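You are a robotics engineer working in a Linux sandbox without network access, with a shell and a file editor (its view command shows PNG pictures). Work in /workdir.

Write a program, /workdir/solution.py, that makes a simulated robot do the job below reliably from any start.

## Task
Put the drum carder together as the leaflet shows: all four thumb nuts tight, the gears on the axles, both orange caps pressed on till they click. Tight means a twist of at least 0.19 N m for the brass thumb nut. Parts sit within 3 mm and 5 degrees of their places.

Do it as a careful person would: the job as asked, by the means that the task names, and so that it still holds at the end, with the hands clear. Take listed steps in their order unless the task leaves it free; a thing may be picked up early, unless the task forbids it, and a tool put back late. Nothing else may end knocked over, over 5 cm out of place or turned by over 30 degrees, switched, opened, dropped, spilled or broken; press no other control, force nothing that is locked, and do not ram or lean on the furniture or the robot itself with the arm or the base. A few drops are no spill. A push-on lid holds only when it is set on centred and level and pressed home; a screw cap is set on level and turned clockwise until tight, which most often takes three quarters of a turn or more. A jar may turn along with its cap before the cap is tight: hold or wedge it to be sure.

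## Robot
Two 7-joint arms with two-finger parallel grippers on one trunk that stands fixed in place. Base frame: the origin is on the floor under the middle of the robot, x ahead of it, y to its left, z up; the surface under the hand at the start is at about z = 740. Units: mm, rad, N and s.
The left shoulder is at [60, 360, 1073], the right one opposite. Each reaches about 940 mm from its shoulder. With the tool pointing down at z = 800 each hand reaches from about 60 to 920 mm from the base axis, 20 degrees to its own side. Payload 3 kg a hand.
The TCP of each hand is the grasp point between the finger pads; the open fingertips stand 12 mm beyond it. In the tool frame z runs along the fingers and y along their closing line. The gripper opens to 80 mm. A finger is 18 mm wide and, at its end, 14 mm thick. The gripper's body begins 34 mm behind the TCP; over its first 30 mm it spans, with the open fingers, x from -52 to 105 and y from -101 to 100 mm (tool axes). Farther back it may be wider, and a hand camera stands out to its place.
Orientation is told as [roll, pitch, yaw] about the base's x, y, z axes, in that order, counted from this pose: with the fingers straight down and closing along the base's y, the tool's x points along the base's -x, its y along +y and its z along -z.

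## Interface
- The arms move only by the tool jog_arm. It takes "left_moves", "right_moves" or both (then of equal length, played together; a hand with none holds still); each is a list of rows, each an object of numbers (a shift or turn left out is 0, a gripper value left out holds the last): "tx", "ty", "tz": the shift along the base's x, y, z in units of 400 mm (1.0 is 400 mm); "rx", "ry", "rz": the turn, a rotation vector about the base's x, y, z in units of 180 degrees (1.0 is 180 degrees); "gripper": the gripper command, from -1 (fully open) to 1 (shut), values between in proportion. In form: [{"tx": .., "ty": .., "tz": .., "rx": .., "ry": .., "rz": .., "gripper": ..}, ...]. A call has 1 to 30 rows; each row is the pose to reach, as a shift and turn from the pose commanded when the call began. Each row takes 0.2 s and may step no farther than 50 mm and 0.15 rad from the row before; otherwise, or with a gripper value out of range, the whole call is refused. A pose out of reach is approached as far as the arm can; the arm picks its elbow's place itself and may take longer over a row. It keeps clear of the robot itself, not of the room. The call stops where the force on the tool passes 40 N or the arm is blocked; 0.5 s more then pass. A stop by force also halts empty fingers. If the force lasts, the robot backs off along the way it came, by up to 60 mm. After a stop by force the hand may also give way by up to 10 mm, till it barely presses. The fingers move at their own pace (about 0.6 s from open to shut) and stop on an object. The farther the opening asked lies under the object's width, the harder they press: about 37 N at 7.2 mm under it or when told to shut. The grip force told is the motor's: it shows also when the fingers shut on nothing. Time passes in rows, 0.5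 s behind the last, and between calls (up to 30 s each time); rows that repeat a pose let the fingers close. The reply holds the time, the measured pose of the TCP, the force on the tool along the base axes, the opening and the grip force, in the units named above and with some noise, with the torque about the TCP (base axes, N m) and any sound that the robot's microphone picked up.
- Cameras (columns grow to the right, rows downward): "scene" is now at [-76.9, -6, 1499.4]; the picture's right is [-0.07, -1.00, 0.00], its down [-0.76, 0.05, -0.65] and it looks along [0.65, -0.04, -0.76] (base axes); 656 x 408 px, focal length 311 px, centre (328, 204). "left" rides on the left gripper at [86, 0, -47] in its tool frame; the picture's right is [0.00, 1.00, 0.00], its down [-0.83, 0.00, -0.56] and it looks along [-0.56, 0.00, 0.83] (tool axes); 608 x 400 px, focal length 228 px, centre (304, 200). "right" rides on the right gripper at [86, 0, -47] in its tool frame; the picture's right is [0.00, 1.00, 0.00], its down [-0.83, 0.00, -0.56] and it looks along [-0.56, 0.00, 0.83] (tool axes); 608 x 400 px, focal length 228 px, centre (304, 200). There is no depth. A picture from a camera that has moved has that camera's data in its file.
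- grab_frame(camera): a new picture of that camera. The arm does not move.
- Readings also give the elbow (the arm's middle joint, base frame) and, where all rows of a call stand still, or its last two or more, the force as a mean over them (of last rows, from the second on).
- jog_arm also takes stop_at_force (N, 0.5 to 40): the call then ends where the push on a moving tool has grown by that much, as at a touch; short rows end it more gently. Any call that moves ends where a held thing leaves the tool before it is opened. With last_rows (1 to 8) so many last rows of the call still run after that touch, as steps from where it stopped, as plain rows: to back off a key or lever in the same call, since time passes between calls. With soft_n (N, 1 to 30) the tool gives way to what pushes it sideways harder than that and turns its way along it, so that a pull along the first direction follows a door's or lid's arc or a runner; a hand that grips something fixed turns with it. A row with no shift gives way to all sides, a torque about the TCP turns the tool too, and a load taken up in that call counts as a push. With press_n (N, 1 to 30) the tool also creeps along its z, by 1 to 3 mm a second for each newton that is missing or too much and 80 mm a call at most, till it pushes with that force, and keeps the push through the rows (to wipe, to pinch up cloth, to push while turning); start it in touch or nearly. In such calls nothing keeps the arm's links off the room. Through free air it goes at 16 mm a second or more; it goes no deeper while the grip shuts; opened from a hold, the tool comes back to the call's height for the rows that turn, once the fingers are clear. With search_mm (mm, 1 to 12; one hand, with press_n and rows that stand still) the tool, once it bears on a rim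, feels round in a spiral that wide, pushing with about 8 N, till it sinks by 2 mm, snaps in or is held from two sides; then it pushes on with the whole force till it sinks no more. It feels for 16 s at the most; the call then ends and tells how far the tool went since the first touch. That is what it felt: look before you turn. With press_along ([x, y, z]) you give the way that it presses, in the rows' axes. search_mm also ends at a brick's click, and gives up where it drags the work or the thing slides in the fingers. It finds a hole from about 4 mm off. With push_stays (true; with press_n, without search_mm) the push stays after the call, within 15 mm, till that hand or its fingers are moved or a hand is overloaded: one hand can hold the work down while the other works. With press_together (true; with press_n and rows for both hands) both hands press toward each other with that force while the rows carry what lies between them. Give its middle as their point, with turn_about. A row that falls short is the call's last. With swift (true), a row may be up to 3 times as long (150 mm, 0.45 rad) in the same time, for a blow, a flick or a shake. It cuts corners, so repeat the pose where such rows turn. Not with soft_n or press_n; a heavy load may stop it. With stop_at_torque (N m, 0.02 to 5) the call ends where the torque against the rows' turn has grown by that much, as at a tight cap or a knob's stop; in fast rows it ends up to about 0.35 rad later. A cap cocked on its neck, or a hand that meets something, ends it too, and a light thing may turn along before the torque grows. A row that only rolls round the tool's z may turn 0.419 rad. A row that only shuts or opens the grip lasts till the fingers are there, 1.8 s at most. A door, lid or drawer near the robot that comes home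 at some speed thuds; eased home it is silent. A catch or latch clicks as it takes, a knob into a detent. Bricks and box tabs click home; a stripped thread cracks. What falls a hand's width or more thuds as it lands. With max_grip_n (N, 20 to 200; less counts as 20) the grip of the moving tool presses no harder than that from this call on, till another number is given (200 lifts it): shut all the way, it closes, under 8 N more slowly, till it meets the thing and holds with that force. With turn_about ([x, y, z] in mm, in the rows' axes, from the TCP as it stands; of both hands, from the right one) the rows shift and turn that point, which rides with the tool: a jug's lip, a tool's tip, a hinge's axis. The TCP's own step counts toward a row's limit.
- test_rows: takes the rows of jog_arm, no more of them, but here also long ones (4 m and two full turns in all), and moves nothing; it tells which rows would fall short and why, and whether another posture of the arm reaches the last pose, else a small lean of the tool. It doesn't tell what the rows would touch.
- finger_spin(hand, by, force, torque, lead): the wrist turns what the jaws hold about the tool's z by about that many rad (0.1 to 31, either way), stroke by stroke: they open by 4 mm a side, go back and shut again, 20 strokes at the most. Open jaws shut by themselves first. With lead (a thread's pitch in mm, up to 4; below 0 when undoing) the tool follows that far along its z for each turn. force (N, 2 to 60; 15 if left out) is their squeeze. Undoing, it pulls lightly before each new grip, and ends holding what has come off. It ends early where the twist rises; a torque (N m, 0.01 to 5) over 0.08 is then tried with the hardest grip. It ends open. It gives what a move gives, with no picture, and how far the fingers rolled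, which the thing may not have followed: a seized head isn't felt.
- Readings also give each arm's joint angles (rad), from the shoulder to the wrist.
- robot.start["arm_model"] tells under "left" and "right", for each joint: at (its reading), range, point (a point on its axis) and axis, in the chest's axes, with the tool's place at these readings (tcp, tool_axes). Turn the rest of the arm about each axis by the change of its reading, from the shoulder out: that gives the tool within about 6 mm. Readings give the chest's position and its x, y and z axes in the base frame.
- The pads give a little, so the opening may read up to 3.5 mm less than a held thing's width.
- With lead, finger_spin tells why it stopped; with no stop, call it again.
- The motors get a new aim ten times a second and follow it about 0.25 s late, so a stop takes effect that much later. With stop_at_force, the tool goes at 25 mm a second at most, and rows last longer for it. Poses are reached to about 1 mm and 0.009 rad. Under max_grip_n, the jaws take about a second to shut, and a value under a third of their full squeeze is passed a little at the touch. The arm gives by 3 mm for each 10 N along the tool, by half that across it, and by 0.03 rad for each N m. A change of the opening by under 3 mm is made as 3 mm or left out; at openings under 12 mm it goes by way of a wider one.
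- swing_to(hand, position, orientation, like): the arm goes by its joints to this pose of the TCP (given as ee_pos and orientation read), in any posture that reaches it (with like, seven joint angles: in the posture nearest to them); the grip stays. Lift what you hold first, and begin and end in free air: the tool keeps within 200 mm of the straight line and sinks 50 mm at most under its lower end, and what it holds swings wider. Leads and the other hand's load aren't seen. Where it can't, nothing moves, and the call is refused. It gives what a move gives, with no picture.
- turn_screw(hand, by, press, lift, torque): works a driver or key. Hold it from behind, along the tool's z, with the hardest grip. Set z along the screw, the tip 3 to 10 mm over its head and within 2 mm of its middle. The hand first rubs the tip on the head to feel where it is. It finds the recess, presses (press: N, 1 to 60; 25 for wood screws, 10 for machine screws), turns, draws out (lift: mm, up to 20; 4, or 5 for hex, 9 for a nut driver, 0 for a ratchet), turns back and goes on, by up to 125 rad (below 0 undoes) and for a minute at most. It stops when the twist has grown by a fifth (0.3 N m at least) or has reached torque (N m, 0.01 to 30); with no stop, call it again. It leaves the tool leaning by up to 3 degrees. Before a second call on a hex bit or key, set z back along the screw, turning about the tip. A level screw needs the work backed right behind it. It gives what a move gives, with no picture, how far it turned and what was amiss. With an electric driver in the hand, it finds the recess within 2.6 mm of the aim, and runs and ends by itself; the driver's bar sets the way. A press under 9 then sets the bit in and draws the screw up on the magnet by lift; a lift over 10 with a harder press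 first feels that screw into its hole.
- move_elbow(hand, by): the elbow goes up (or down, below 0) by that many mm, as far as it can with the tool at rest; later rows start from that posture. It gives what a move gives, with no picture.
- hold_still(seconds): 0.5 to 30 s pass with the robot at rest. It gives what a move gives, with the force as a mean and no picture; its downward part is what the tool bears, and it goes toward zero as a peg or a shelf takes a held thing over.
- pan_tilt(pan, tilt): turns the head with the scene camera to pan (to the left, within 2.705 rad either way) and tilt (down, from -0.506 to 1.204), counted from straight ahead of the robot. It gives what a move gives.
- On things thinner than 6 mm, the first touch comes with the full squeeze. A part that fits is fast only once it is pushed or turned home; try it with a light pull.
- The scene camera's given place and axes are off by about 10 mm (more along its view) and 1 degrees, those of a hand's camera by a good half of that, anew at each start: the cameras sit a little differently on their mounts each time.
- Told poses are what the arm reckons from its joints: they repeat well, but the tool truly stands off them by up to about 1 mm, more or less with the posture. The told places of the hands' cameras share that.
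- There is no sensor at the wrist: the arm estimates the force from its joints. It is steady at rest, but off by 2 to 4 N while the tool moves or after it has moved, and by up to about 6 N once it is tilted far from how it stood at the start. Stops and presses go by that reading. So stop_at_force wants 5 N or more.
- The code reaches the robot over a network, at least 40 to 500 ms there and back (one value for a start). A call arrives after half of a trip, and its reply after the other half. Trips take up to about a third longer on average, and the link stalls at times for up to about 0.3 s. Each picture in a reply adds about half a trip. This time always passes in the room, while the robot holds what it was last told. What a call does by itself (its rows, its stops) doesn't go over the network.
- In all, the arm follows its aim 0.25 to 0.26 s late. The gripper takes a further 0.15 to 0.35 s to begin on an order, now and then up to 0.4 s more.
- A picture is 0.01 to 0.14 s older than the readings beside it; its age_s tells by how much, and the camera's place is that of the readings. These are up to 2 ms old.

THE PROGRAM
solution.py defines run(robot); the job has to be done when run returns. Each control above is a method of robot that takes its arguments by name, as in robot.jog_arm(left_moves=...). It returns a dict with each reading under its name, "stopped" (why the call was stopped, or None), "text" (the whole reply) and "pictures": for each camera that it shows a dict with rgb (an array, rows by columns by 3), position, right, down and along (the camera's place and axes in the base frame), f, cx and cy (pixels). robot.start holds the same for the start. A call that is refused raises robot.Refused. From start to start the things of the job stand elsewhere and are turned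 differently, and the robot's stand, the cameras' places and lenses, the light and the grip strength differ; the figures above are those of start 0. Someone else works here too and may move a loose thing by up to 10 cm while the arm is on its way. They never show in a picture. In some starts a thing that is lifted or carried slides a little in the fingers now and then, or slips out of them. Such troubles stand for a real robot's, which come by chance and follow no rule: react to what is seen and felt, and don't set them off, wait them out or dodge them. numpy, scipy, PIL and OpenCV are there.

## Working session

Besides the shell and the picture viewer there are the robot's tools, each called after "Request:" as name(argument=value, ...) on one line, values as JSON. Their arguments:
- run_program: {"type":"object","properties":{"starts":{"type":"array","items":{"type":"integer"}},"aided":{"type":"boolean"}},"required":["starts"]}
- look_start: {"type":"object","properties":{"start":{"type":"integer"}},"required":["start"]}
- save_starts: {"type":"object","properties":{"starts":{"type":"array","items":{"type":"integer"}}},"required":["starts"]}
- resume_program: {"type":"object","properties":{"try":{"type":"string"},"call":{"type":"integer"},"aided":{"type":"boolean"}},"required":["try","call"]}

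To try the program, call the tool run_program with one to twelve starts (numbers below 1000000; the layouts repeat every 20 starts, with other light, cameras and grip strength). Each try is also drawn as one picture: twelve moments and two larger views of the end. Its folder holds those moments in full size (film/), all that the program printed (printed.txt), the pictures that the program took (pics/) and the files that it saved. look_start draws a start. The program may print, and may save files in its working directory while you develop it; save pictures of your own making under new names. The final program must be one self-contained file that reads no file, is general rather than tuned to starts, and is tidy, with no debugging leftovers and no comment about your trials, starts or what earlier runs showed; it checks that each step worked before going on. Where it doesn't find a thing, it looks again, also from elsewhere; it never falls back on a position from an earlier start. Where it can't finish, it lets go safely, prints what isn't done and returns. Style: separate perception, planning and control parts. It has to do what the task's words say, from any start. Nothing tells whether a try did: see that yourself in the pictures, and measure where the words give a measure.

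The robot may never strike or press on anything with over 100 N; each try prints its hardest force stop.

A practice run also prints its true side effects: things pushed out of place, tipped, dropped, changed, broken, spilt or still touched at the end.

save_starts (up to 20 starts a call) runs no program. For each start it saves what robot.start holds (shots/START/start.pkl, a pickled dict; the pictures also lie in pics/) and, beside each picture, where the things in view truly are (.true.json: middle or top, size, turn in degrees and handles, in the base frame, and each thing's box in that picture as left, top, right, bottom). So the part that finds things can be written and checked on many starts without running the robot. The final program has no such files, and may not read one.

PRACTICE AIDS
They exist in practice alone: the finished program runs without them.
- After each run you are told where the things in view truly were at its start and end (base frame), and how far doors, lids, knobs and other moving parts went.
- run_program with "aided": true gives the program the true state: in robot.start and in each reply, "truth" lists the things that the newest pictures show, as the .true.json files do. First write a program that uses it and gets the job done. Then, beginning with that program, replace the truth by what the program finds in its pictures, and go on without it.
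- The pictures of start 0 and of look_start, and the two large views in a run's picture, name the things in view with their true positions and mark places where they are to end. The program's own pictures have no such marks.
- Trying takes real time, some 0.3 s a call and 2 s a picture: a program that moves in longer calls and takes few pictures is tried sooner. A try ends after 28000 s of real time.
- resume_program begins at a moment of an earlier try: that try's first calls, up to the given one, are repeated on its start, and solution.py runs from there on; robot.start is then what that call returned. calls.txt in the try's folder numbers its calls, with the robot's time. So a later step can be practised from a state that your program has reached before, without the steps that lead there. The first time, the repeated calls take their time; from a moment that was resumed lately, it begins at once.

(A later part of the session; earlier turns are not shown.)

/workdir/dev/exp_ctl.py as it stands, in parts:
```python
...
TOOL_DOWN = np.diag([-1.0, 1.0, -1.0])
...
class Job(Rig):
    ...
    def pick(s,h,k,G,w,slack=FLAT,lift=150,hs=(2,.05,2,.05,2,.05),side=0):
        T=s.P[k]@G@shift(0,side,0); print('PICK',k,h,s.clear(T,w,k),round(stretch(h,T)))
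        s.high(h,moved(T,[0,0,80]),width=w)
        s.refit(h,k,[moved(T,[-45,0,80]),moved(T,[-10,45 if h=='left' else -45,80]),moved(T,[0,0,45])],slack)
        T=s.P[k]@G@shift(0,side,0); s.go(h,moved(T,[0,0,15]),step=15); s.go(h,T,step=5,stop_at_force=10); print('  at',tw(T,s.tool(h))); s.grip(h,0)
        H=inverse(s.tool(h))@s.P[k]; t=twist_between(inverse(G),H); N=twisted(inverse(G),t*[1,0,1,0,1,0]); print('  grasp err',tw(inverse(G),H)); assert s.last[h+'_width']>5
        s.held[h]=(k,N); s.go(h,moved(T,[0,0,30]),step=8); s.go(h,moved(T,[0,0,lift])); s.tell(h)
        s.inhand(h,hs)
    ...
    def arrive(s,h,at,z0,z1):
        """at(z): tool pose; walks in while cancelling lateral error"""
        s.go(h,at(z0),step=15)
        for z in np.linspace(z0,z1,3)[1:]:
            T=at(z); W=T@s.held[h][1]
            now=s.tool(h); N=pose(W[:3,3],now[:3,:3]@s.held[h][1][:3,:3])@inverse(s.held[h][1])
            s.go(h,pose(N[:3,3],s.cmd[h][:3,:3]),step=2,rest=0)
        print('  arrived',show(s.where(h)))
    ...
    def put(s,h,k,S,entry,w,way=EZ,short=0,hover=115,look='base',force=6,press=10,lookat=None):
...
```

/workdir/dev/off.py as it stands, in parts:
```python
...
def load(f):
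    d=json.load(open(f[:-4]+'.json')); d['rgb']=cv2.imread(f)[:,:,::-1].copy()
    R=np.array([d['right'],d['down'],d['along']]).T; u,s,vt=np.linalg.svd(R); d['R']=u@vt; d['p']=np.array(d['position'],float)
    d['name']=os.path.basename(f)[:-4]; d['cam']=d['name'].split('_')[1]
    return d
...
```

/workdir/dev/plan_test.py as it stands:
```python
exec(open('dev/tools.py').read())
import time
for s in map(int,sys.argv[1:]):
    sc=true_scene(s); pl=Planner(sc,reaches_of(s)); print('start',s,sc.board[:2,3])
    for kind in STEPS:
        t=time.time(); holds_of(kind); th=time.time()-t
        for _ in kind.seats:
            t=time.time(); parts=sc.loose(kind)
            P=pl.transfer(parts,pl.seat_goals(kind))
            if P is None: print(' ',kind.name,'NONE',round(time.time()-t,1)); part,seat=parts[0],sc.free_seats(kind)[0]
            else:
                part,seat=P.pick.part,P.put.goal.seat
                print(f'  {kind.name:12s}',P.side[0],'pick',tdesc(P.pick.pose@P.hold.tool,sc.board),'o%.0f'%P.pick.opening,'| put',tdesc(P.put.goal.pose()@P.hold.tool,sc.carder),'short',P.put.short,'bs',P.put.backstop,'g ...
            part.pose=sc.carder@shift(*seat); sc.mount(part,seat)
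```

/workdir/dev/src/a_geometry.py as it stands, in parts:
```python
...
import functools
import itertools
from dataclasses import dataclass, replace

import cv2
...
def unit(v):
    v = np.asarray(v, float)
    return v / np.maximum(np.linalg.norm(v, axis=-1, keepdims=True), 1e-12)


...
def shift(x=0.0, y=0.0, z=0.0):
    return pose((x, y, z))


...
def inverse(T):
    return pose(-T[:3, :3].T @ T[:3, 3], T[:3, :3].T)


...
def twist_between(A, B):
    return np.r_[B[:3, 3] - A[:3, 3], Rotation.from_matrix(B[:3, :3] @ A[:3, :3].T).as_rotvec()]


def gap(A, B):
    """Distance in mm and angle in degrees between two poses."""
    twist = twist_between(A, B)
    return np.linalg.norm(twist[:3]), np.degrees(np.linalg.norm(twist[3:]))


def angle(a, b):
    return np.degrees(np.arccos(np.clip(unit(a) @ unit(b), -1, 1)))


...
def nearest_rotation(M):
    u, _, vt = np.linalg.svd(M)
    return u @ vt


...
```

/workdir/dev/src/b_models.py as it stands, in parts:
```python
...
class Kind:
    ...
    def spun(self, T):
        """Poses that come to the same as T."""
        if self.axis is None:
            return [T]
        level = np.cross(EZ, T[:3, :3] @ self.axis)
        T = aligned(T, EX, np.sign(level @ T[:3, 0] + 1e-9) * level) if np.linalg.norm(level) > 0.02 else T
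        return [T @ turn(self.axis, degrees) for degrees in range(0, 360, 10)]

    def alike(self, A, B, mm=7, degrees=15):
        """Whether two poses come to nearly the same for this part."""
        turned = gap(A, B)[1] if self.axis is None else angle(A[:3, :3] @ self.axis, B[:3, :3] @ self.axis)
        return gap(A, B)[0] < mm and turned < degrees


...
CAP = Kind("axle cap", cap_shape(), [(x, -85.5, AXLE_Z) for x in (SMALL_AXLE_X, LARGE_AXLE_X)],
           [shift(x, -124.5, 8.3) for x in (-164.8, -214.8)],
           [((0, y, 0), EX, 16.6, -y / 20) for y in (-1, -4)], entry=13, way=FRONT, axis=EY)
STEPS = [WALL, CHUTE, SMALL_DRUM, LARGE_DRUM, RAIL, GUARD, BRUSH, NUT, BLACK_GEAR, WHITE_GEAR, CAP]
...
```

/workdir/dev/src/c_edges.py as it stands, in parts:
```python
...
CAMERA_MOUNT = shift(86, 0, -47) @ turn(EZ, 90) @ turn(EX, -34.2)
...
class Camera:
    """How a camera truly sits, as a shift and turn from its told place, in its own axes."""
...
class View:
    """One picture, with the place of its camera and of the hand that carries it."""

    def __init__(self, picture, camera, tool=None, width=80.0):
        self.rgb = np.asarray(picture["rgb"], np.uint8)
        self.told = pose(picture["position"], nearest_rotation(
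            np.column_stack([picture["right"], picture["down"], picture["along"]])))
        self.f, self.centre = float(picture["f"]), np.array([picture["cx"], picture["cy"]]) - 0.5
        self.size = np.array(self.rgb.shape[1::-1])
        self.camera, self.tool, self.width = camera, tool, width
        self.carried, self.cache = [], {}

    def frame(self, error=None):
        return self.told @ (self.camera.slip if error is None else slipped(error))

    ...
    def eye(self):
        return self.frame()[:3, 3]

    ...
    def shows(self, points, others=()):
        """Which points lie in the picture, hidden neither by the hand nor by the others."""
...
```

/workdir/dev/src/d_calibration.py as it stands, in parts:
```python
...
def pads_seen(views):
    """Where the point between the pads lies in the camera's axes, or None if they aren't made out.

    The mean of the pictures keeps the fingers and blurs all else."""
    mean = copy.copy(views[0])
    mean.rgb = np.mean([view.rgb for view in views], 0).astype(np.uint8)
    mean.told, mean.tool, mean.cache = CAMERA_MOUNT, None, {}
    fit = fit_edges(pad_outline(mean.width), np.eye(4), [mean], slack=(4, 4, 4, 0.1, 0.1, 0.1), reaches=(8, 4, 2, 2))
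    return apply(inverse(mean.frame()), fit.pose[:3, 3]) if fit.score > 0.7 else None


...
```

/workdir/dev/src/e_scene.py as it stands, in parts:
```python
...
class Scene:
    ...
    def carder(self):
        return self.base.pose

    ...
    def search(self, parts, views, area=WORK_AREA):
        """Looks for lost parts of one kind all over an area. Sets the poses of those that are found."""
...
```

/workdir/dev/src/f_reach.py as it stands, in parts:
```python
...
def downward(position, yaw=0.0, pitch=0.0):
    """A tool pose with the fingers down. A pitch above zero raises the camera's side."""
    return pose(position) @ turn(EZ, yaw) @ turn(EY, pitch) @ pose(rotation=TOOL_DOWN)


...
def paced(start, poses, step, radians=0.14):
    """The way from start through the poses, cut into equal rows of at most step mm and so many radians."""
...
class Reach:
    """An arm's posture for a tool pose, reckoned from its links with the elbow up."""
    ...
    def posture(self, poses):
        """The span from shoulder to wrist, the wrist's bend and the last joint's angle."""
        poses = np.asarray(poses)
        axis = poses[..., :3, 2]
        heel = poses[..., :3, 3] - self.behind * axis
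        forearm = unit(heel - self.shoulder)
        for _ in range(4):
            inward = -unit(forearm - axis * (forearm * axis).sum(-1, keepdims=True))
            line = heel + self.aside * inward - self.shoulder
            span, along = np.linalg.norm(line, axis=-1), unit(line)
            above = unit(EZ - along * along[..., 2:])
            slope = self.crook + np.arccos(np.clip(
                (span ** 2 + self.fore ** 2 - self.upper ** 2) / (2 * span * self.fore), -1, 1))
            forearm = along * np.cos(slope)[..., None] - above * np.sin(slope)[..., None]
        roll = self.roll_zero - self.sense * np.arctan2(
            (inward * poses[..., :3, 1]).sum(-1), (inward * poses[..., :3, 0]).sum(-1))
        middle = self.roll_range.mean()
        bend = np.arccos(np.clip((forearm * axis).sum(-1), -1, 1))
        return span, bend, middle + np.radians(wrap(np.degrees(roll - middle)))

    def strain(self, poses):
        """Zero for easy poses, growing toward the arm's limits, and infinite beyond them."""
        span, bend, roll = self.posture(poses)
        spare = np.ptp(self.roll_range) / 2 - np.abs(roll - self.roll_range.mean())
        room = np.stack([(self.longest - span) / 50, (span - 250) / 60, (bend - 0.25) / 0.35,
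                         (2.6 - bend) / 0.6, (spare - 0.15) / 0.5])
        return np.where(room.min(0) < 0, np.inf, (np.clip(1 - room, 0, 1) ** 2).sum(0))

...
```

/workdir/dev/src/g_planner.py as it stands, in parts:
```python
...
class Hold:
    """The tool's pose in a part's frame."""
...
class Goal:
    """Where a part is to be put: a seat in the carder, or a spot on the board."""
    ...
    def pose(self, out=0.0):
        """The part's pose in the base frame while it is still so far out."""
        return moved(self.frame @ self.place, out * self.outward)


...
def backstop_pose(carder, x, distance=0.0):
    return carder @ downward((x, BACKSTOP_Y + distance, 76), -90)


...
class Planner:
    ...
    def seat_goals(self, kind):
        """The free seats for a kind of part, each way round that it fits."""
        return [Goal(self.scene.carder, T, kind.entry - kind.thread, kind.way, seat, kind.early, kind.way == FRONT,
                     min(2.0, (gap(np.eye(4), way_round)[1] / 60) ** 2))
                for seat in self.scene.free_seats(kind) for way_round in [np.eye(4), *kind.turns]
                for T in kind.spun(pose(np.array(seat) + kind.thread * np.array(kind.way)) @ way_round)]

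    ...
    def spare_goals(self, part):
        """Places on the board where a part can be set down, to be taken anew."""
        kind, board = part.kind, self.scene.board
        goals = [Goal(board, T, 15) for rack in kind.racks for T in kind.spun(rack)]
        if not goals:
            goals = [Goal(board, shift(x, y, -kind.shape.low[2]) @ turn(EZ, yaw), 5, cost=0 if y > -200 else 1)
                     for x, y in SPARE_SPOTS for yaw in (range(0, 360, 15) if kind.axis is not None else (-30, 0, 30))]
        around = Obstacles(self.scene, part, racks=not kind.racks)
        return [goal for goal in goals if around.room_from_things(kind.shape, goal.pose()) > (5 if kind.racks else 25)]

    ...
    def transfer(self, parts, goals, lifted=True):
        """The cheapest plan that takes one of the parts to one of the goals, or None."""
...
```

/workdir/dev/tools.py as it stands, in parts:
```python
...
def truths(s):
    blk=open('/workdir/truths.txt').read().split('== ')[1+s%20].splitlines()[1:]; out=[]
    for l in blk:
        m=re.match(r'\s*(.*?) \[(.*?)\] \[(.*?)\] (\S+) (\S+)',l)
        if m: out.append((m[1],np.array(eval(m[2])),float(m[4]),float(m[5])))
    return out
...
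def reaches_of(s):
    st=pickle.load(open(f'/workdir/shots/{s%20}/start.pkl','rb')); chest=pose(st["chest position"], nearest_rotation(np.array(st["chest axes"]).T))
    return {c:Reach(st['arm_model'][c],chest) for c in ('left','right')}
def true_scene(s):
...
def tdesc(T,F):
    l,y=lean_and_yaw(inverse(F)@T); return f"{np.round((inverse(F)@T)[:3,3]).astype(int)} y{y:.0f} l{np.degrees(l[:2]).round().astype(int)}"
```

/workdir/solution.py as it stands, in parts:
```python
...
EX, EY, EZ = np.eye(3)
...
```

```bash
cd /workdir && grep -E "start|NONE" /tmp/c.txt | tr '\n' ';' | sed 's/start/\nstart/g' | cut -c1-150; cat > /tmp/t2.py <<'EOF'
exec(open('dev/tools.py').read())
for s in (0,3,8):
    sc=true_scene(s); R=reaches_of(s); G=downward((0,-4,7.5),-90,25); G2=downward((0,-4,7.5),90,-25)
    for side in R:
        for g in (G,G2):
            print(s,side,[ (np.round(R[side].posture(T@g),2).tolist(),round(float(R[side].strain(T@g)),1)) for T in [sc.board@CAP.racks[0],sc.carder@shift(*CAP.seats[1])]])
        print('   bs',[(np.round(R[side].posture(backstop_pose(sc.carder,x)),2).tolist()) for x in (-12,12)],R[side].longest,R[side].roll_range)
EOF
python /tmp/t2.py
```

```text
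start 0 [ 650.8  -125.13];  axle cap NONE 2.1;
start 1 [650.8  -25.13];  thumb nut NONE 37.5;
start 2 [600.8  -75.13];
start 3 [650.8   74.87];  axle cap NONE 6.5;  axle cap NONE 3.8;
start 5 [600.8  -75.13];
start 6 [700.8  -25.13];  thumb nut NONE 40.2;  axle cap NONE 2.5;
start 7 [650.8  -75.13];
start 8 [ 600.8  -125.13];  thumb nut NONE 27.7;  axle cap NONE 1.2;
start 9 [650.8  -75.13];
start 10 [600.8  -25.13];
start 4 [600.8   24.87];  axle cap NONE 3.1;
start 11 [650.8   24.87];  thumb nut NONE 39.8;  axle cap NONE 4.0;
start 12 [600.8  -25.13];
start 13 [700.8  -25.13];  thumb nut NONE 30.2;  axle cap NONE 2.7;
start 14 [ 650.8  -125.13];  thumb nut NONE 19.5;  axle cap NONE 1.4;
start 15 [600.8  -25.13];
start 16 [600.8  -75.13];  thumb nut NONE 21.3;
start 17 [700.8  -75.13];  side wall NONE 0.0;
start 18 [ 650.8  -125.13];  thumb nut NONE 50.7;  thumb nut NONE 15.6;  axle cap NONE 1.7;
start 19 [600.8   24.87];  thumb nut NONE 27.2;  axle cap NONE 2.3;
0 left [([588.44, 0.24, -0.21], inf), ([559.79, 0.29, -1.99], 0.8)]
0 left [([588.44, 0.24, -3.35], inf), ([559.79, 0.29, 1.15], 0.8)]
   bs [[727.07, 1.33, -2.78], [735.81, 1.33, -2.76]] 687.4049421157181 [-3.65  2.08]
0 right [([576.78, 0.5, -1.35], 0.1), ([450.85, 0.31, -1.15], 0.7)]
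0 right [([576.78, 0.5, 1.8], 0.6), ([450.85, 0.31, 1.99], inf)]
   bs [[583.33, 0.76, -2.51], [569.38, 0.73, -2.53]] 687.3563023778951 [-3.65  2.08]
3 left [([526.34, 0.11, 0.02], inf), ([548.79, 0.27, -0.53], 0.9)]
3 left [([526.34, 0.11, -3.12], inf), ([548.79, 0.27, -3.67], inf)]
   bs [[619.9, 0.84, -3.01], [623.55, 0.85, -2.97]] 687.380889892996 [-3.65  2.08]
3 right [([715.3, 1.01, -1.62], inf), ([542.93, 0.55, -1.4], 0.0)]
3 right [([715.3, 1.01, 1.52], inf), ([542.93, 0.55, 1.74], 0.4)]
   bs [[670.8, 0.99, -2.25], [652.33, 0.93, -2.27]] 687.3286250796771 [-3.65  2.08]
8 left [([547.67, 0.17, -0.12], inf), ([535.64, 0.28, -1.76], 0.8)]
8 left [([547.67, 0.17, -3.26], inf), ([535.64, 0.28, 1.38], 0.8)]
   bs [[688.56, 1.06, -2.74], [698.19, 1.1, -2.71]] 687.3921064997764 [-3.65  2.08]
8 right [([547.64, 0.49, -1.21], 0.1), ([417.47, 0.31, -0.99], 0.7)]
8 right [([547.64, 0.49, 1.93], inf), ([417.47, 0.31, 2.15], inf)]
   bs [[536.19, 0.67, -2.48], [521.76, 0.64, -2.51]] 687.3209118507687 [-3.65  2.08]
```

```bash
cd /workdir && python - <<'EOF'
import pickle,numpy as np
np.set_printoptions(precision=2,suppress=True,linewidth=170)
st=pickle.load(open('shots/0/start.pkl','rb'))
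for s in ('left','right'):
    m=st['arm_model'][s]
    for k in ('at','range','point','axis','tcp'): print(s,k,np.array(m[k]).round(2).tolist())
print([k for k in st])
EOF
tail -5 runs/026_start0/calls.txt | cut -c1-300; ls runs/026_start0 | head -20; grep -h "joint" runs/0*/printed.txt | head -5 | cut -c1-300
```

```text
left at [0.13, 0.23, 0.09, 1.97, -0.02, 0.95, 0.23]
left range [[-2.86, 2.86], [-1.73, 1.73], [-2.86, 2.86], [0.1, 3.04], [-2.86, 2.86], [-0.58, 3.12], [-3.65, 2.08]]
left point [[60.0, 360.0, 0.0], [60.0, 360.0, 0.0], [130.2, 351.2, 308.0], [208.7, 333.8, 289.6], [559.5, 254.8, 131.5], [559.5, 254.8, 131.5], [645.2, 234.9, 24.6]]
left axis [[0.0, 0.0, -1.0], [0.12, 0.99, 0.0], [-0.22, 0.03, -0.97], [0.21, 0.98, -0.02], [-0.79, 0.18, 0.59], [0.23, 0.97, -0.0], [0.0, 0.0, 1.0]]
left tcp [645.2, 234.9, -75.4]
right at [0.12, 0.14, 0.08, 1.99, -0.01, 1.01, 0.21]
right range [[-2.86, 2.86], [-1.73, 1.73], [-2.86, 2.86], [0.1, 3.04], [-2.86, 2.86], [-0.58, 3.12], [-3.65, 2.08]]
right point [[60.0, -360.0, 0.0], [60.0, -360.0, 0.0], [103.7, -354.7, 312.9], [183.7, -338.2, 301.5], [544.5, -262.3, 166.2], [544.5, -262.3, 166.2], [630.6, -244.0, 59.1]]
right axis [[0.0, 0.0, 1.0], [-0.12, 0.99, 0.0], [0.14, 0.02, 0.99], [-0.2, 0.98, 0.01], [0.83, 0.18, -0.53], [-0.21, 0.98, 0.0], [-0.0, 0.0, -1.0]]
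right tcp [630.6, -244.0, -40.9]
['stopped', 'text', 'time', 'left_ee_pos', 'left_orientation', 'left_force', 'left_torque', 'left_width', 'left_grasp_force', 'left_joint angles', 'left_elbow', 'right_ee_pos', 'right_orientation', 'right_force', 'right_torque', 'right_width', 'right_grasp_force', 'right_joint angles', 'right_elbow', 'chest position', 'chest axes', 'head pan, tilt', 'pictures', 'arm_model']
542 988.6 s jog_arm
543 988.9 s grab_frame
544 991.1 s jog_arm
545 992.9 s jog_arm
546 999.0 s jog_arm
calls.txt
film
film.png
pics
printed.txt
solution.py
v000.pkl
v001.pkl
v002.pkl
v003.pkl
v004.pkl
v005.pkl
v006.pkl
v007.pkl
v008.pkl
v009.pkl
v010.pkl
v011.pkl
v012.pkl
v013.pkl
left_joint angles: [-0.03, -0.293, -0.059, 2.445, -0.021, 0.988, -0.075]
right_joint angles: [0.12, 0.14, 0.084, 1.995, -0.014, 1.007, 0.209]
left joints allow a turn about the tool's z of: [4.363, -2.269]
left_joint angles: [0.276, -0.077, 0.222, 2.297, 0.023, 0.925, -1.086]
right_joint angles: [1.731, -0.803, -1.251, 2.475, 0.255, 0.503, -1.365]
```

```bash
cd /workdir && python - <<'EOF'
p='dev/src/f_reach.py'
s=open(p).read()
s=s.replace('''        forearm = unit(heel - self.shoulder)
        for _ in range(4):
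            inward = -unit(forearm - axis * (forearm * axis).sum(-1, keepdims=True))
''','''        forearm, outward = unit(heel - self.shoulder), unit((heel - self.shoulder) * [1, 1, 0])
        for _ in range(4):
            pointer = forearm + 0.3 * outward
            inward = -unit(pointer - axis * (pointer * axis).sum(-1, keepdims=True))
''')
s=s.replace('''        bend = np.arccos(np.clip((forearm * axis).sum(-1), -1, 1))
''','''        bend = np.arctan2(-(forearm * inward).sum(-1), (forearm * axis).sum(-1))
''')
s=s.replace('(bend - 0.25) / 0.35','(bend + 0.1) / 0.6')
open(p,'w').write(s)
p='dev/plan_test.py'
s=open(p).read()
s=s.replace('''            P=pl.transfer(parts,pl.seat_goals(kind))
''','''            flat=[p for p in parts if kind.racks or angle(p.pose[:3,2],EZ)<8]
            P=pl.transfer(flat,pl.seat_goals(kind))
            if P is None:
                for q in parts:
                    P=pl.transfer([q],pl.spare_goals(q))
                    if P: break
                if P:
                    print(f'  relay {kind.name:12s}',P.side[0],'tilt %.0f'%angle(q.pose[:3,2],EZ),'pick',tdesc(P.pick.pose@P.hold.tool,sc.board),'o%.0f'%P.pick.opening,'| put',tdesc(P.put.goal.pose()@P.hold.tool,sc.board),round(time.time()-t,1))
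                    q.pose=P.put.goal.pose(); P=pl.transfer([q],pl.seat_goals(kind))
''')
open(p,'w').write(s)
p='dev/src/g_planner.py'
s=open(p).read()
s=s.replace('''        goals = [Goal(board, T, 15) for rack in kind.racks for T in kind.spun(rack)]
        if not goals:''','''        goals = [Goal(board, T, 15) for rack in kind.racks for T in kind.spun(rack)
                 if part.pose is None or not kind.alike(board @ rack, part.pose)]
        if not kind.racks:''')
open(p,'w').write(s)
EOF
export OMP_NUM_THREADS=1; python dev/plan_test.py 0 1 2 3 5 6 7 8 9 10 > /tmp/a.txt 2>&1 & python dev/plan_test.py 4 11 12 13 14 15 16 17 18 19 > /tmp/b.txt 2>&1; wait; cat /tmp/a.txt /tmp/b.txt > /tmp/c.txt;  grep -E "start|NONE|Error" /tmp/c.txt | tr '\n' ';' | sed 's/start/\nstart/g' | cut -c1-150 | grep -E "NONE|Err"; grep relay /tmp/c.txt | cut -c1-120 | sort -k6 -n -r | head -24; grep -c relay /tmp/c.txt
```

```text
Still running in the background as job /tmp/bash_jobs.1000/506ca1e57644 (pid 4483).
```

```bash
cd /workdir && grep -vE "^  fit|^  seat" runs/026_start0/printed.txt | cut -c1-200 | head -60; python - <<'EOF'
exec(open('dev/tools.py').read())
names=[k.name for k in STEPS]
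import collections
seen=collections.defaultdict(list)
for s in range(20):
    blk=open('/workdir/truths.txt').read().split('== ')[1+s%20].splitlines()[1:]
    for l in blk:
        m=re.match(r'\s*(.*?) \[(.*?)\] \[(.*?)\] (\S+) (\S+)',l)
        if m: seen[m[1]].append(m[3])
for k,v in seen.items(): print(k,len(v),v[0])
EOF
```

```text
PICK white left [(19.0, 'small'), (26.1, 'large'), (28.0, 'black')] 469
  at [-0.04 -0.04  1.2  -0.35  0.28  0.12]
t=766.6 left err [ 449.  -105.4  827.4] zyx [-107.58  -50.42  179.2 ] F [-1.7, 1.1, -1.2] M [-0.15, 0.0, 0.23] w 9.9 37.9  {}
  grasp err [-1.37  0.06  0.72 -0.1  -0.42  0.2 ]
t=769.9 left err [ 448.7 -104.6  977.8] zyx [-107.58  -50.31  179.08] F [-0.2, 1.3, -2.9] M [-0.13, 0.15, -0.08] w 9.9 36.9  {}
  inhand white [-1.07 -0.04  0.62 -0.01 -0.   -0.03] 0.9 78 [0.32 0.04 0.3  0.05 2.   0.05]
  inhand white [-0.96 -0.01  0.14  0.   -0.    0.  ] 0.9 79 [0.33 0.04 0.31 0.05 2.   0.05]
t=796.1 right err [ 1.56 -0.79  0.93  0.36 -0.1  -0.03] F [5.8, -0.6, -1.0] M [0.15, 0.05, 0.22] w 79.7 0.0  {}
  arrived [ -50.4  -109.73   58.22] zyx [-0.11 -0.09 -0.39]
   descend [ -50.7  -107.44   58.01] zyx [-0.02 -0.09 -0.32] [-1.2  1.7 -2.5] [-0.04, 0.14, 0.0] 800.8 ft hand): the force on the tool changed by as much as was asked; the commanded pose now li
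   search [-49.72 -69.7   61.09] zyx [0.52 0.03 0.27] [-1.6  1.5 -2.4] [-0.13, 0.12, 0.09] 810.8 ft hand): it sank and bears again, or is held from two sides; the commanded pose is now th
     R [ 1.5 -0.1  0.5]
   descend [-49.7  -70.72  61.09] zyx [0.59 0.03 0.23] [-0.9  1.2 -2.4] [-0.11, 0.14, -0.02] 812.3 
t=813.7 left err [600.2 -47.9 852.1] zyx [-107.98  -50.59 -179.03] F [-3.6, 4.1, -0.5] M [-0.25, -0.01, 0.13] w 21.4 0.1  {}
t=827.8 left err [590.4 -80.1 865.9] zyx [-107.01    7.68 -179.6 ] F [0.2, 0.3, -0.4] M [-0.04, -0.07, 0.05] w 9.9 36.9  {}
home [-45.31 -57.29 100.58] False
t=831.4 left err [603.3 -84.2 866.1] zyx [-107.01    7.68 -179.6 ] F [-2.3, 0.3, -1.1] M [0.02, -0.22, -0.01] w 17.7 0.1  {}
== saved white at 833.2
PICK cap1 left [(1.5, 'board'), (9.7, 'cap0'), (46.2, 'small')] 455
  at [ 0.19  0.25 -0.01 -0.13 -0.05 -0.23]
t=853.5 left err [579.5  71.6 763.1] zyx [-19.   -25.1  179.89] F [-0.6, 0.1, -1.4] M [0.02, -0.17, 0.01] w 16.1 37.0  {}
  grasp err [-0.1   0.27 -0.05  0.19 -0.09 -0.16]
t=856.8 left err [578.4  71.6 912.4] zyx [-19.  -25.1 180. ] F [-0.6, -0.4, -1.8] M [0.12, -0.26, -0.03] w 16.1 36.4  {}
  inhand cap1 [-0.55 -0.01  1.4   0.    0.26 -0.  ] 0.81 37 [0.82 0.05 0.61 0.05 0.92 0.05]
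  inhand cap1 [-1.35  0.01  1.16 -0.    0.46  0.  ] 0.85 36 [0.82 0.05 0.61 0.05 0.95 0.05]
t=882.6 right err [ 2.24 -1.26  1.67  0.48 -0.01 -0.03] F [0.5, -1.0, -0.7] M [0.17, 0.04, 0.01] w 80.0 0.0  {}
  arrived [ -49.46 -102.12   60.81] zyx [-0.11 -0.25  0.14]
== saved cap hover at 886.1
   touch [-49.98 -87.28  59.04] zyx [-0.11 -0.25  0.08] [-2.1  1.8 -2.9] [-0.12, -0.33, 0.03] 889.3 eft hand): the force on the tool changed by as much as was asked; the commanded pose now l
   push [-49.91 -87.17  58.93] zyx [-0.11 -0.25 -0.03] [-7.2  5.1 -1.6] [-0.13, -0.34, 0.06] 890.8 
   push [-49.99 -86.99  58.93] zyx [-0.08 -0.19 -0.14] [-13.    7.2  -0.1] [-0.12, -0.31, 0.08] 891.9 
   push [-50.23 -85.71  59.21] zyx [-0.08 -0.19 -0.26] [-14.9   8.4   0.9] [-0.13, -0.23, 0.07] 893.1 
   push [-50.14 -84.43  59.1 ] zyx [-0.2  -0.2  -0.37] [-16.1   9.    0.1] [-0.03, -0.21, 0.09] 894.3 
   push [-50.02 -83.32  58.99] zyx [-0.09 -0.09 -0.37] [-19.6  10.3   1.3] [0.05, -0.34, 0.1] 895.5 
   push [-49.62 -82.03  59.08] zyx [-0.21 -0.09 -0.43] [-21.2  11.4   0. ] [0.04, -0.35, 0.1] 896.7 
   push [-49.57 -80.94  59.08] zyx [-0.21 -0.09 -0.37] [-23.1  12.5   2.2] [0.01, -0.3, 0.1] 897.9 
   push [-49.52 -79.56  59.17] zyx [-0.21 -0.09 -0.43] [-24.4  13.2   1.2] [-0.06, -0.3, -0.01] 899.1 
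[12.5 -4.5 -2.1] heard: snap
   push [-49.18 -78.39  58.96] zyx [-0.32 -0.09 -0.43] [-26.8  12.9   2.1] [0.03, -0.25, 0.08] 900.2 
   push [-48.98 -77.17  58.85] zyx [-0.32 -0.09 -0.55] [-30.   14.9   3.5] [0.0, -0.14, 0.14] 901.4 
t=904.4 left err [587.  -71.9 832.4] zyx [-18.77 -25.27 179.48] F [-1.1, -0.2, -0.5] M [0.08, -0.27, 0.03] w 34.1 0.1  {}
PICK cap0 left [(1.5, 'board'), (9.3, 'cap1'), (73.4, 'white')] 447
  at [-0.18 -0.52  0.13 -0.01 -0.03 -0.24]
t=931.0 left err [594.7 118.1 763.2] zyx [-18.08 -25.04 180.  ] F [-0.9, -0.6, -0.3] M [0.13, -0.18, 0.06] w 16.1 37.1  {}
  grasp err [ 0.11 -0.5   0.08  0.1  -0.04 -0.22]
t=934.2 left err [594.6 118.2 913.4] zyx [-18.08 -25.04 180.  ] F [-0.9, -0.9, -2.0] M [0.04, -0.25, 0.08] w 16.1 36.7  {}
  inhand cap0 [-1.09  0.01  0.71 -0.    0.9   0.  ] 0.88 35 [0.81 0.05 0.59 0.05 0.91 0.05]
  inhand cap0 [-0.7   0.02  0.18 -0.    0.34  0.  ] 0.69 37 [0.87 0.05 0.64 0.05 0.94 0.05]
t=961.2 right err [ 6.84 -2.37 19.36  2.76 -2.11 -0.27] F [1.5, -6.4, 29.4] M [1.6, -0.42, -0.21] w 79.4 0.1  {}
  arrived [  17.36 -102.22   58.16] zyx [-0.32  0.19 -0.17]
== saved cap hover at 964.8
   touch [ 17.53 -83.76  58.14] zyx [-0.32  0.19 -0.29] [-1.1  1.1 -2.4] [-0.04, -0.19, 0.03] 967.9 
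   push [ 17.79 -82.    57.83] zyx [-0.32  0.19 -0.29] [-0.9  1.7 -2.4] [-0.02, -0.27, 0.07] 969.4 
   push [ 18.09 -81.05  57.92] zyx [-0.28  0.29 -0.29] [-3.3  3.7 -2.1] [0.05, -0.27, -0.03] 970.5 
   push [ 18.13 -80.53  57.71] zyx [-0.33  0.29 -0.4 ] [-7.1  5.9 -0.9] [0.07, -0.23, 0.01] 971.6 
   push [ 17.79 -79.81  57.6 ] zyx [-0.33  0.29 -0.46] [-11.3   8.9   0.5] [0.08, -0.16, -0.05] 972.8 
[ 2.3 -5.2 28.8] heard: snap
   push [ 18.18 -78.53  57.59] zyx [-0.17  0.39 -0.57] [-14.7  10.6   0.8] [0.08, -0.16, 0.02] 973.9 
   push [ 19.3  -77.43  57.68] zyx [-0.05  0.29 -0.57] [-16.3  10.2   0.9] [0.14, -0.25, 0.16] 975.0 
   push [ 19.99 -76.36  57.57] zyx [ 0.07  0.29 -0.57] [-18.    9.2   0.9] [0.11, -0.18, 0.28] 976.2 
black crank gear 20 44.0, 68.0, 66.0
brass thumb nut 80 26.0, 26.0, 14.0
carder feed chute 20 58.0, 50.0, 44.0
carder side wall 40 176.0, 14.0, 62.0
green bearing rail 40 176.0, 14.0, 14.0
large carding drum 20 93.0, 93.0, 133.0
large white gear 20 90.0, 90.0, 36.0
orange axle cap 20 18.0, 18.0, 17.0
packer brush bar 20 21.0, 88.0, 10.0
red drum guard 20 35.0, 88.0, 10.0
small carding drum 20 41.0, 41.0, 133.0
```

```bash
cd /workdir && cat > dev/src/h_control.py <<'EOF'


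# =====================================================================================
# Control: one arm with its gripper and camera
# =====================================================================================

class Setback(Exception):
    """A step did not work out. The job goes on from what a new look shows."""


class Link:
    """The robot, its latest readings and the number of clicks that it has heard."""

    def __init__(self, robot):
        self.robot, self.state, self.clicks = robot, robot.start, 0

    def act(self, control, **arguments):
        """Calls a control. Returns why it stopped early, or None."""
        try:
            self.state = getattr(self.robot, control)(**arguments)
        except self.robot.Refused as refusal:
            raise Setback(f"{control} was refused: {refusal}") from None
        self.clicks += bool(re.search(r"heard:.*(snap|click)", self.state["text"]))
        return self.state["stopped"]


def as_rows(origin, poses, width=None):
    rows = []
    for T in poses:
        twist = twist_between(origin, T) / np.r_[400, 400, 400, np.pi, np.pi, np.pi]
        rows.append(dict(zip(("tx", "ty", "tz", "rx", "ry", "rz"), map(float, twist))))
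        if width is not None:
            rows[-1]["gripper"] = float(np.clip(1 - width / 40, -1, 1))
    return rows


@dataclass(eq=False)
class Load:
    """A part in the fingers. Its poses are in the tool frame."""
    part: Part
    pose: np.ndarray
    width: float
    seen: Fit = None            # what the camera made of it when it lay at that pose

    @property
    def hold(self):
        return Hold(inverse(self.pose), self.width)


class Arm:
    ROWS_PER_CALL = 22

    def __init__(self, link, side):
        self.link, self.side, self.camera, self.load = link, side, Camera(), None
        chest = pose(link.state["chest position"], nearest_rotation(np.array(link.state["chest axes"]).T))
        self.reach = Reach(link.state["arm_model"][side], chest)
        self.easy_posture = list(self.reading("joint angles"))
        self.aim = self.tool

    def reading(self, name):
        return self.link.state[f"{self.side}_{name}"]

    @property
    def tool(self):
        return pose(self.reading("ee_pos"), Rotation.from_euler("xyz", self.reading("orientation")).as_matrix() @ TOOL_DOWN)

    @property
    def width(self):
        return self.reading("width")

    @property
    def force(self):
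        return np.array(self.reading("force"), float)

    @property
    def burden(self):
        """The held part's shape and its pose in the tool frame, or None."""
        return self.load and (self.load.part.kind.shape, self.load.pose)

    def is_at(self, T):
        distance, degrees = gap(T, self.tool)
        return distance < 6 and degrees < 3

    def move(self, *poses, step=45.0, rest=1, width=None, **options):
        """Goes through the poses. Returns why the arm stopped on the way, or None."""
        rows, stopped = paced(self.aim, poses, step), None
        while rows and not stopped:
            part, rows = rows[:self.ROWS_PER_CALL], rows[self.ROWS_PER_CALL:]
            moves = as_rows(self.aim, part + part[-1:] * (0 if rows else rest), width)
            stopped = self.link.act("jog_arm", **{f"{self.side}_moves": moves}, **options)
            self.aim = self.tool if stopped or "press_n" in options or gap(part[-1], self.tool)[0] > 12 else part[-1]
        self.notice_loss()
        return stopped

    def notice_loss(self):
        if self.load and self.width < self.load.width / 2:
            part, self.load = self.load.part, None
            part.last_seen = self.tool[:3, 3]
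            raise Setback(f"the {part.kind.name} slipped out of the fingers")

    def go(self, *poses, **options):
        """A move that has to arrive."""
        stopped = self.move(*poses, **options)
        if stopped or not self.is_at(poses[-1]):
            self.aim = self.tool
            raise Setback(stopped or f"the {self.side} hand fell short")

    def swing(self, T):
        """Goes to a pose in free air by the joints, ending in a posture with the elbow up."""
        orientation = Rotation.from_matrix(T[:3, :3] @ TOOL_DOWN).as_euler("xyz")
        self.link.act("swing_to", hand=self.side, position=T[:3, 3].tolist(), orientation=orientation.tolist(),
                      like=self.easy_posture)
        self.aim = T if self.is_at(T) else self.tool

    def grip(self, width):
        self.move(self.aim, width=width)

    def feel_in(self, direction, force):
        """Presses along a direction and feels round in a spiral till the held part sinks in."""
        self.move(self.aim, rest=2, press_n=force, search_mm=3, press_along=direction.tolist())

    def spin(self, torque):
        """Screws down what lies between the fingers. Returns whether it has met that torque."""
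        stopped = self.link.act("finger_spin", hand=self.side, by=31, lead=1, torque=torque)
        self.aim = self.tool
        return "rose to the torque" in (stopped or "")

    def look(self):
        view = View(self.link.robot.grab_frame(camera=self.side)["pictures"][self.side], self.camera, self.width)
        if self.load:
            view.carried = [(self.load.part.kind.shape, view.tool @ self.load.pose)]
        return view
EOF
python - <<'EOF'
p='/workdir/dev/src/c_edges.py'
s=open(p).read()
s=s.replace("def __init__(self, picture, camera, tool=None, width=80.0):","def __init__(self, picture, camera, width=80.0):")
s=s.replace("self.camera, self.tool, self.width = camera, tool, width","self.camera, self.tool, self.width = camera, self.told @ inverse(CAMERA_MOUNT), width")
s=s.replace('''    def frame(self, error=None):''','''    def from_hand(self):
        """The same picture with the tool frame for its base frame."""
        view = copy.copy(self)
        view.told, view.tool, view.carried = CAMERA_MOUNT, np.eye(4), []
        return view

    def frame(self, error=None):''')
open(p,'w').write(s)
p='/workdir/dev/src/d_calibration.py'
s=open(p).read()
s=s.replace('''    mean = copy.copy(views[0])
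    mean.rgb = np.mean([view.rgb for view in views], 0).astype(np.uint8)
    mean.told, mean.tool, mean.cache = CAMERA_MOUNT, None, {}
''','''    mean = views[0].from_hand()
    mean.rgb, mean.tool, mean.cache = np.mean([view.rgb for view in views], 0).astype(np.uint8), None, {}
''')
open(p,'w').write(s)
p='/workdir/dev/src/a_geometry.py'
s=open(p).read()
s=s.replace("import itertools\n","import itertools\nimport re\n",1)
open(p,'w').write(s)
EOF
cat /tmp/bash_jobs.1000/506ca1e57644/stdout; grep -c . /tmp/a.txt /tmp/b.txt
```

```text
/tmp/a.txt:189
/tmp/b.txt:148
```

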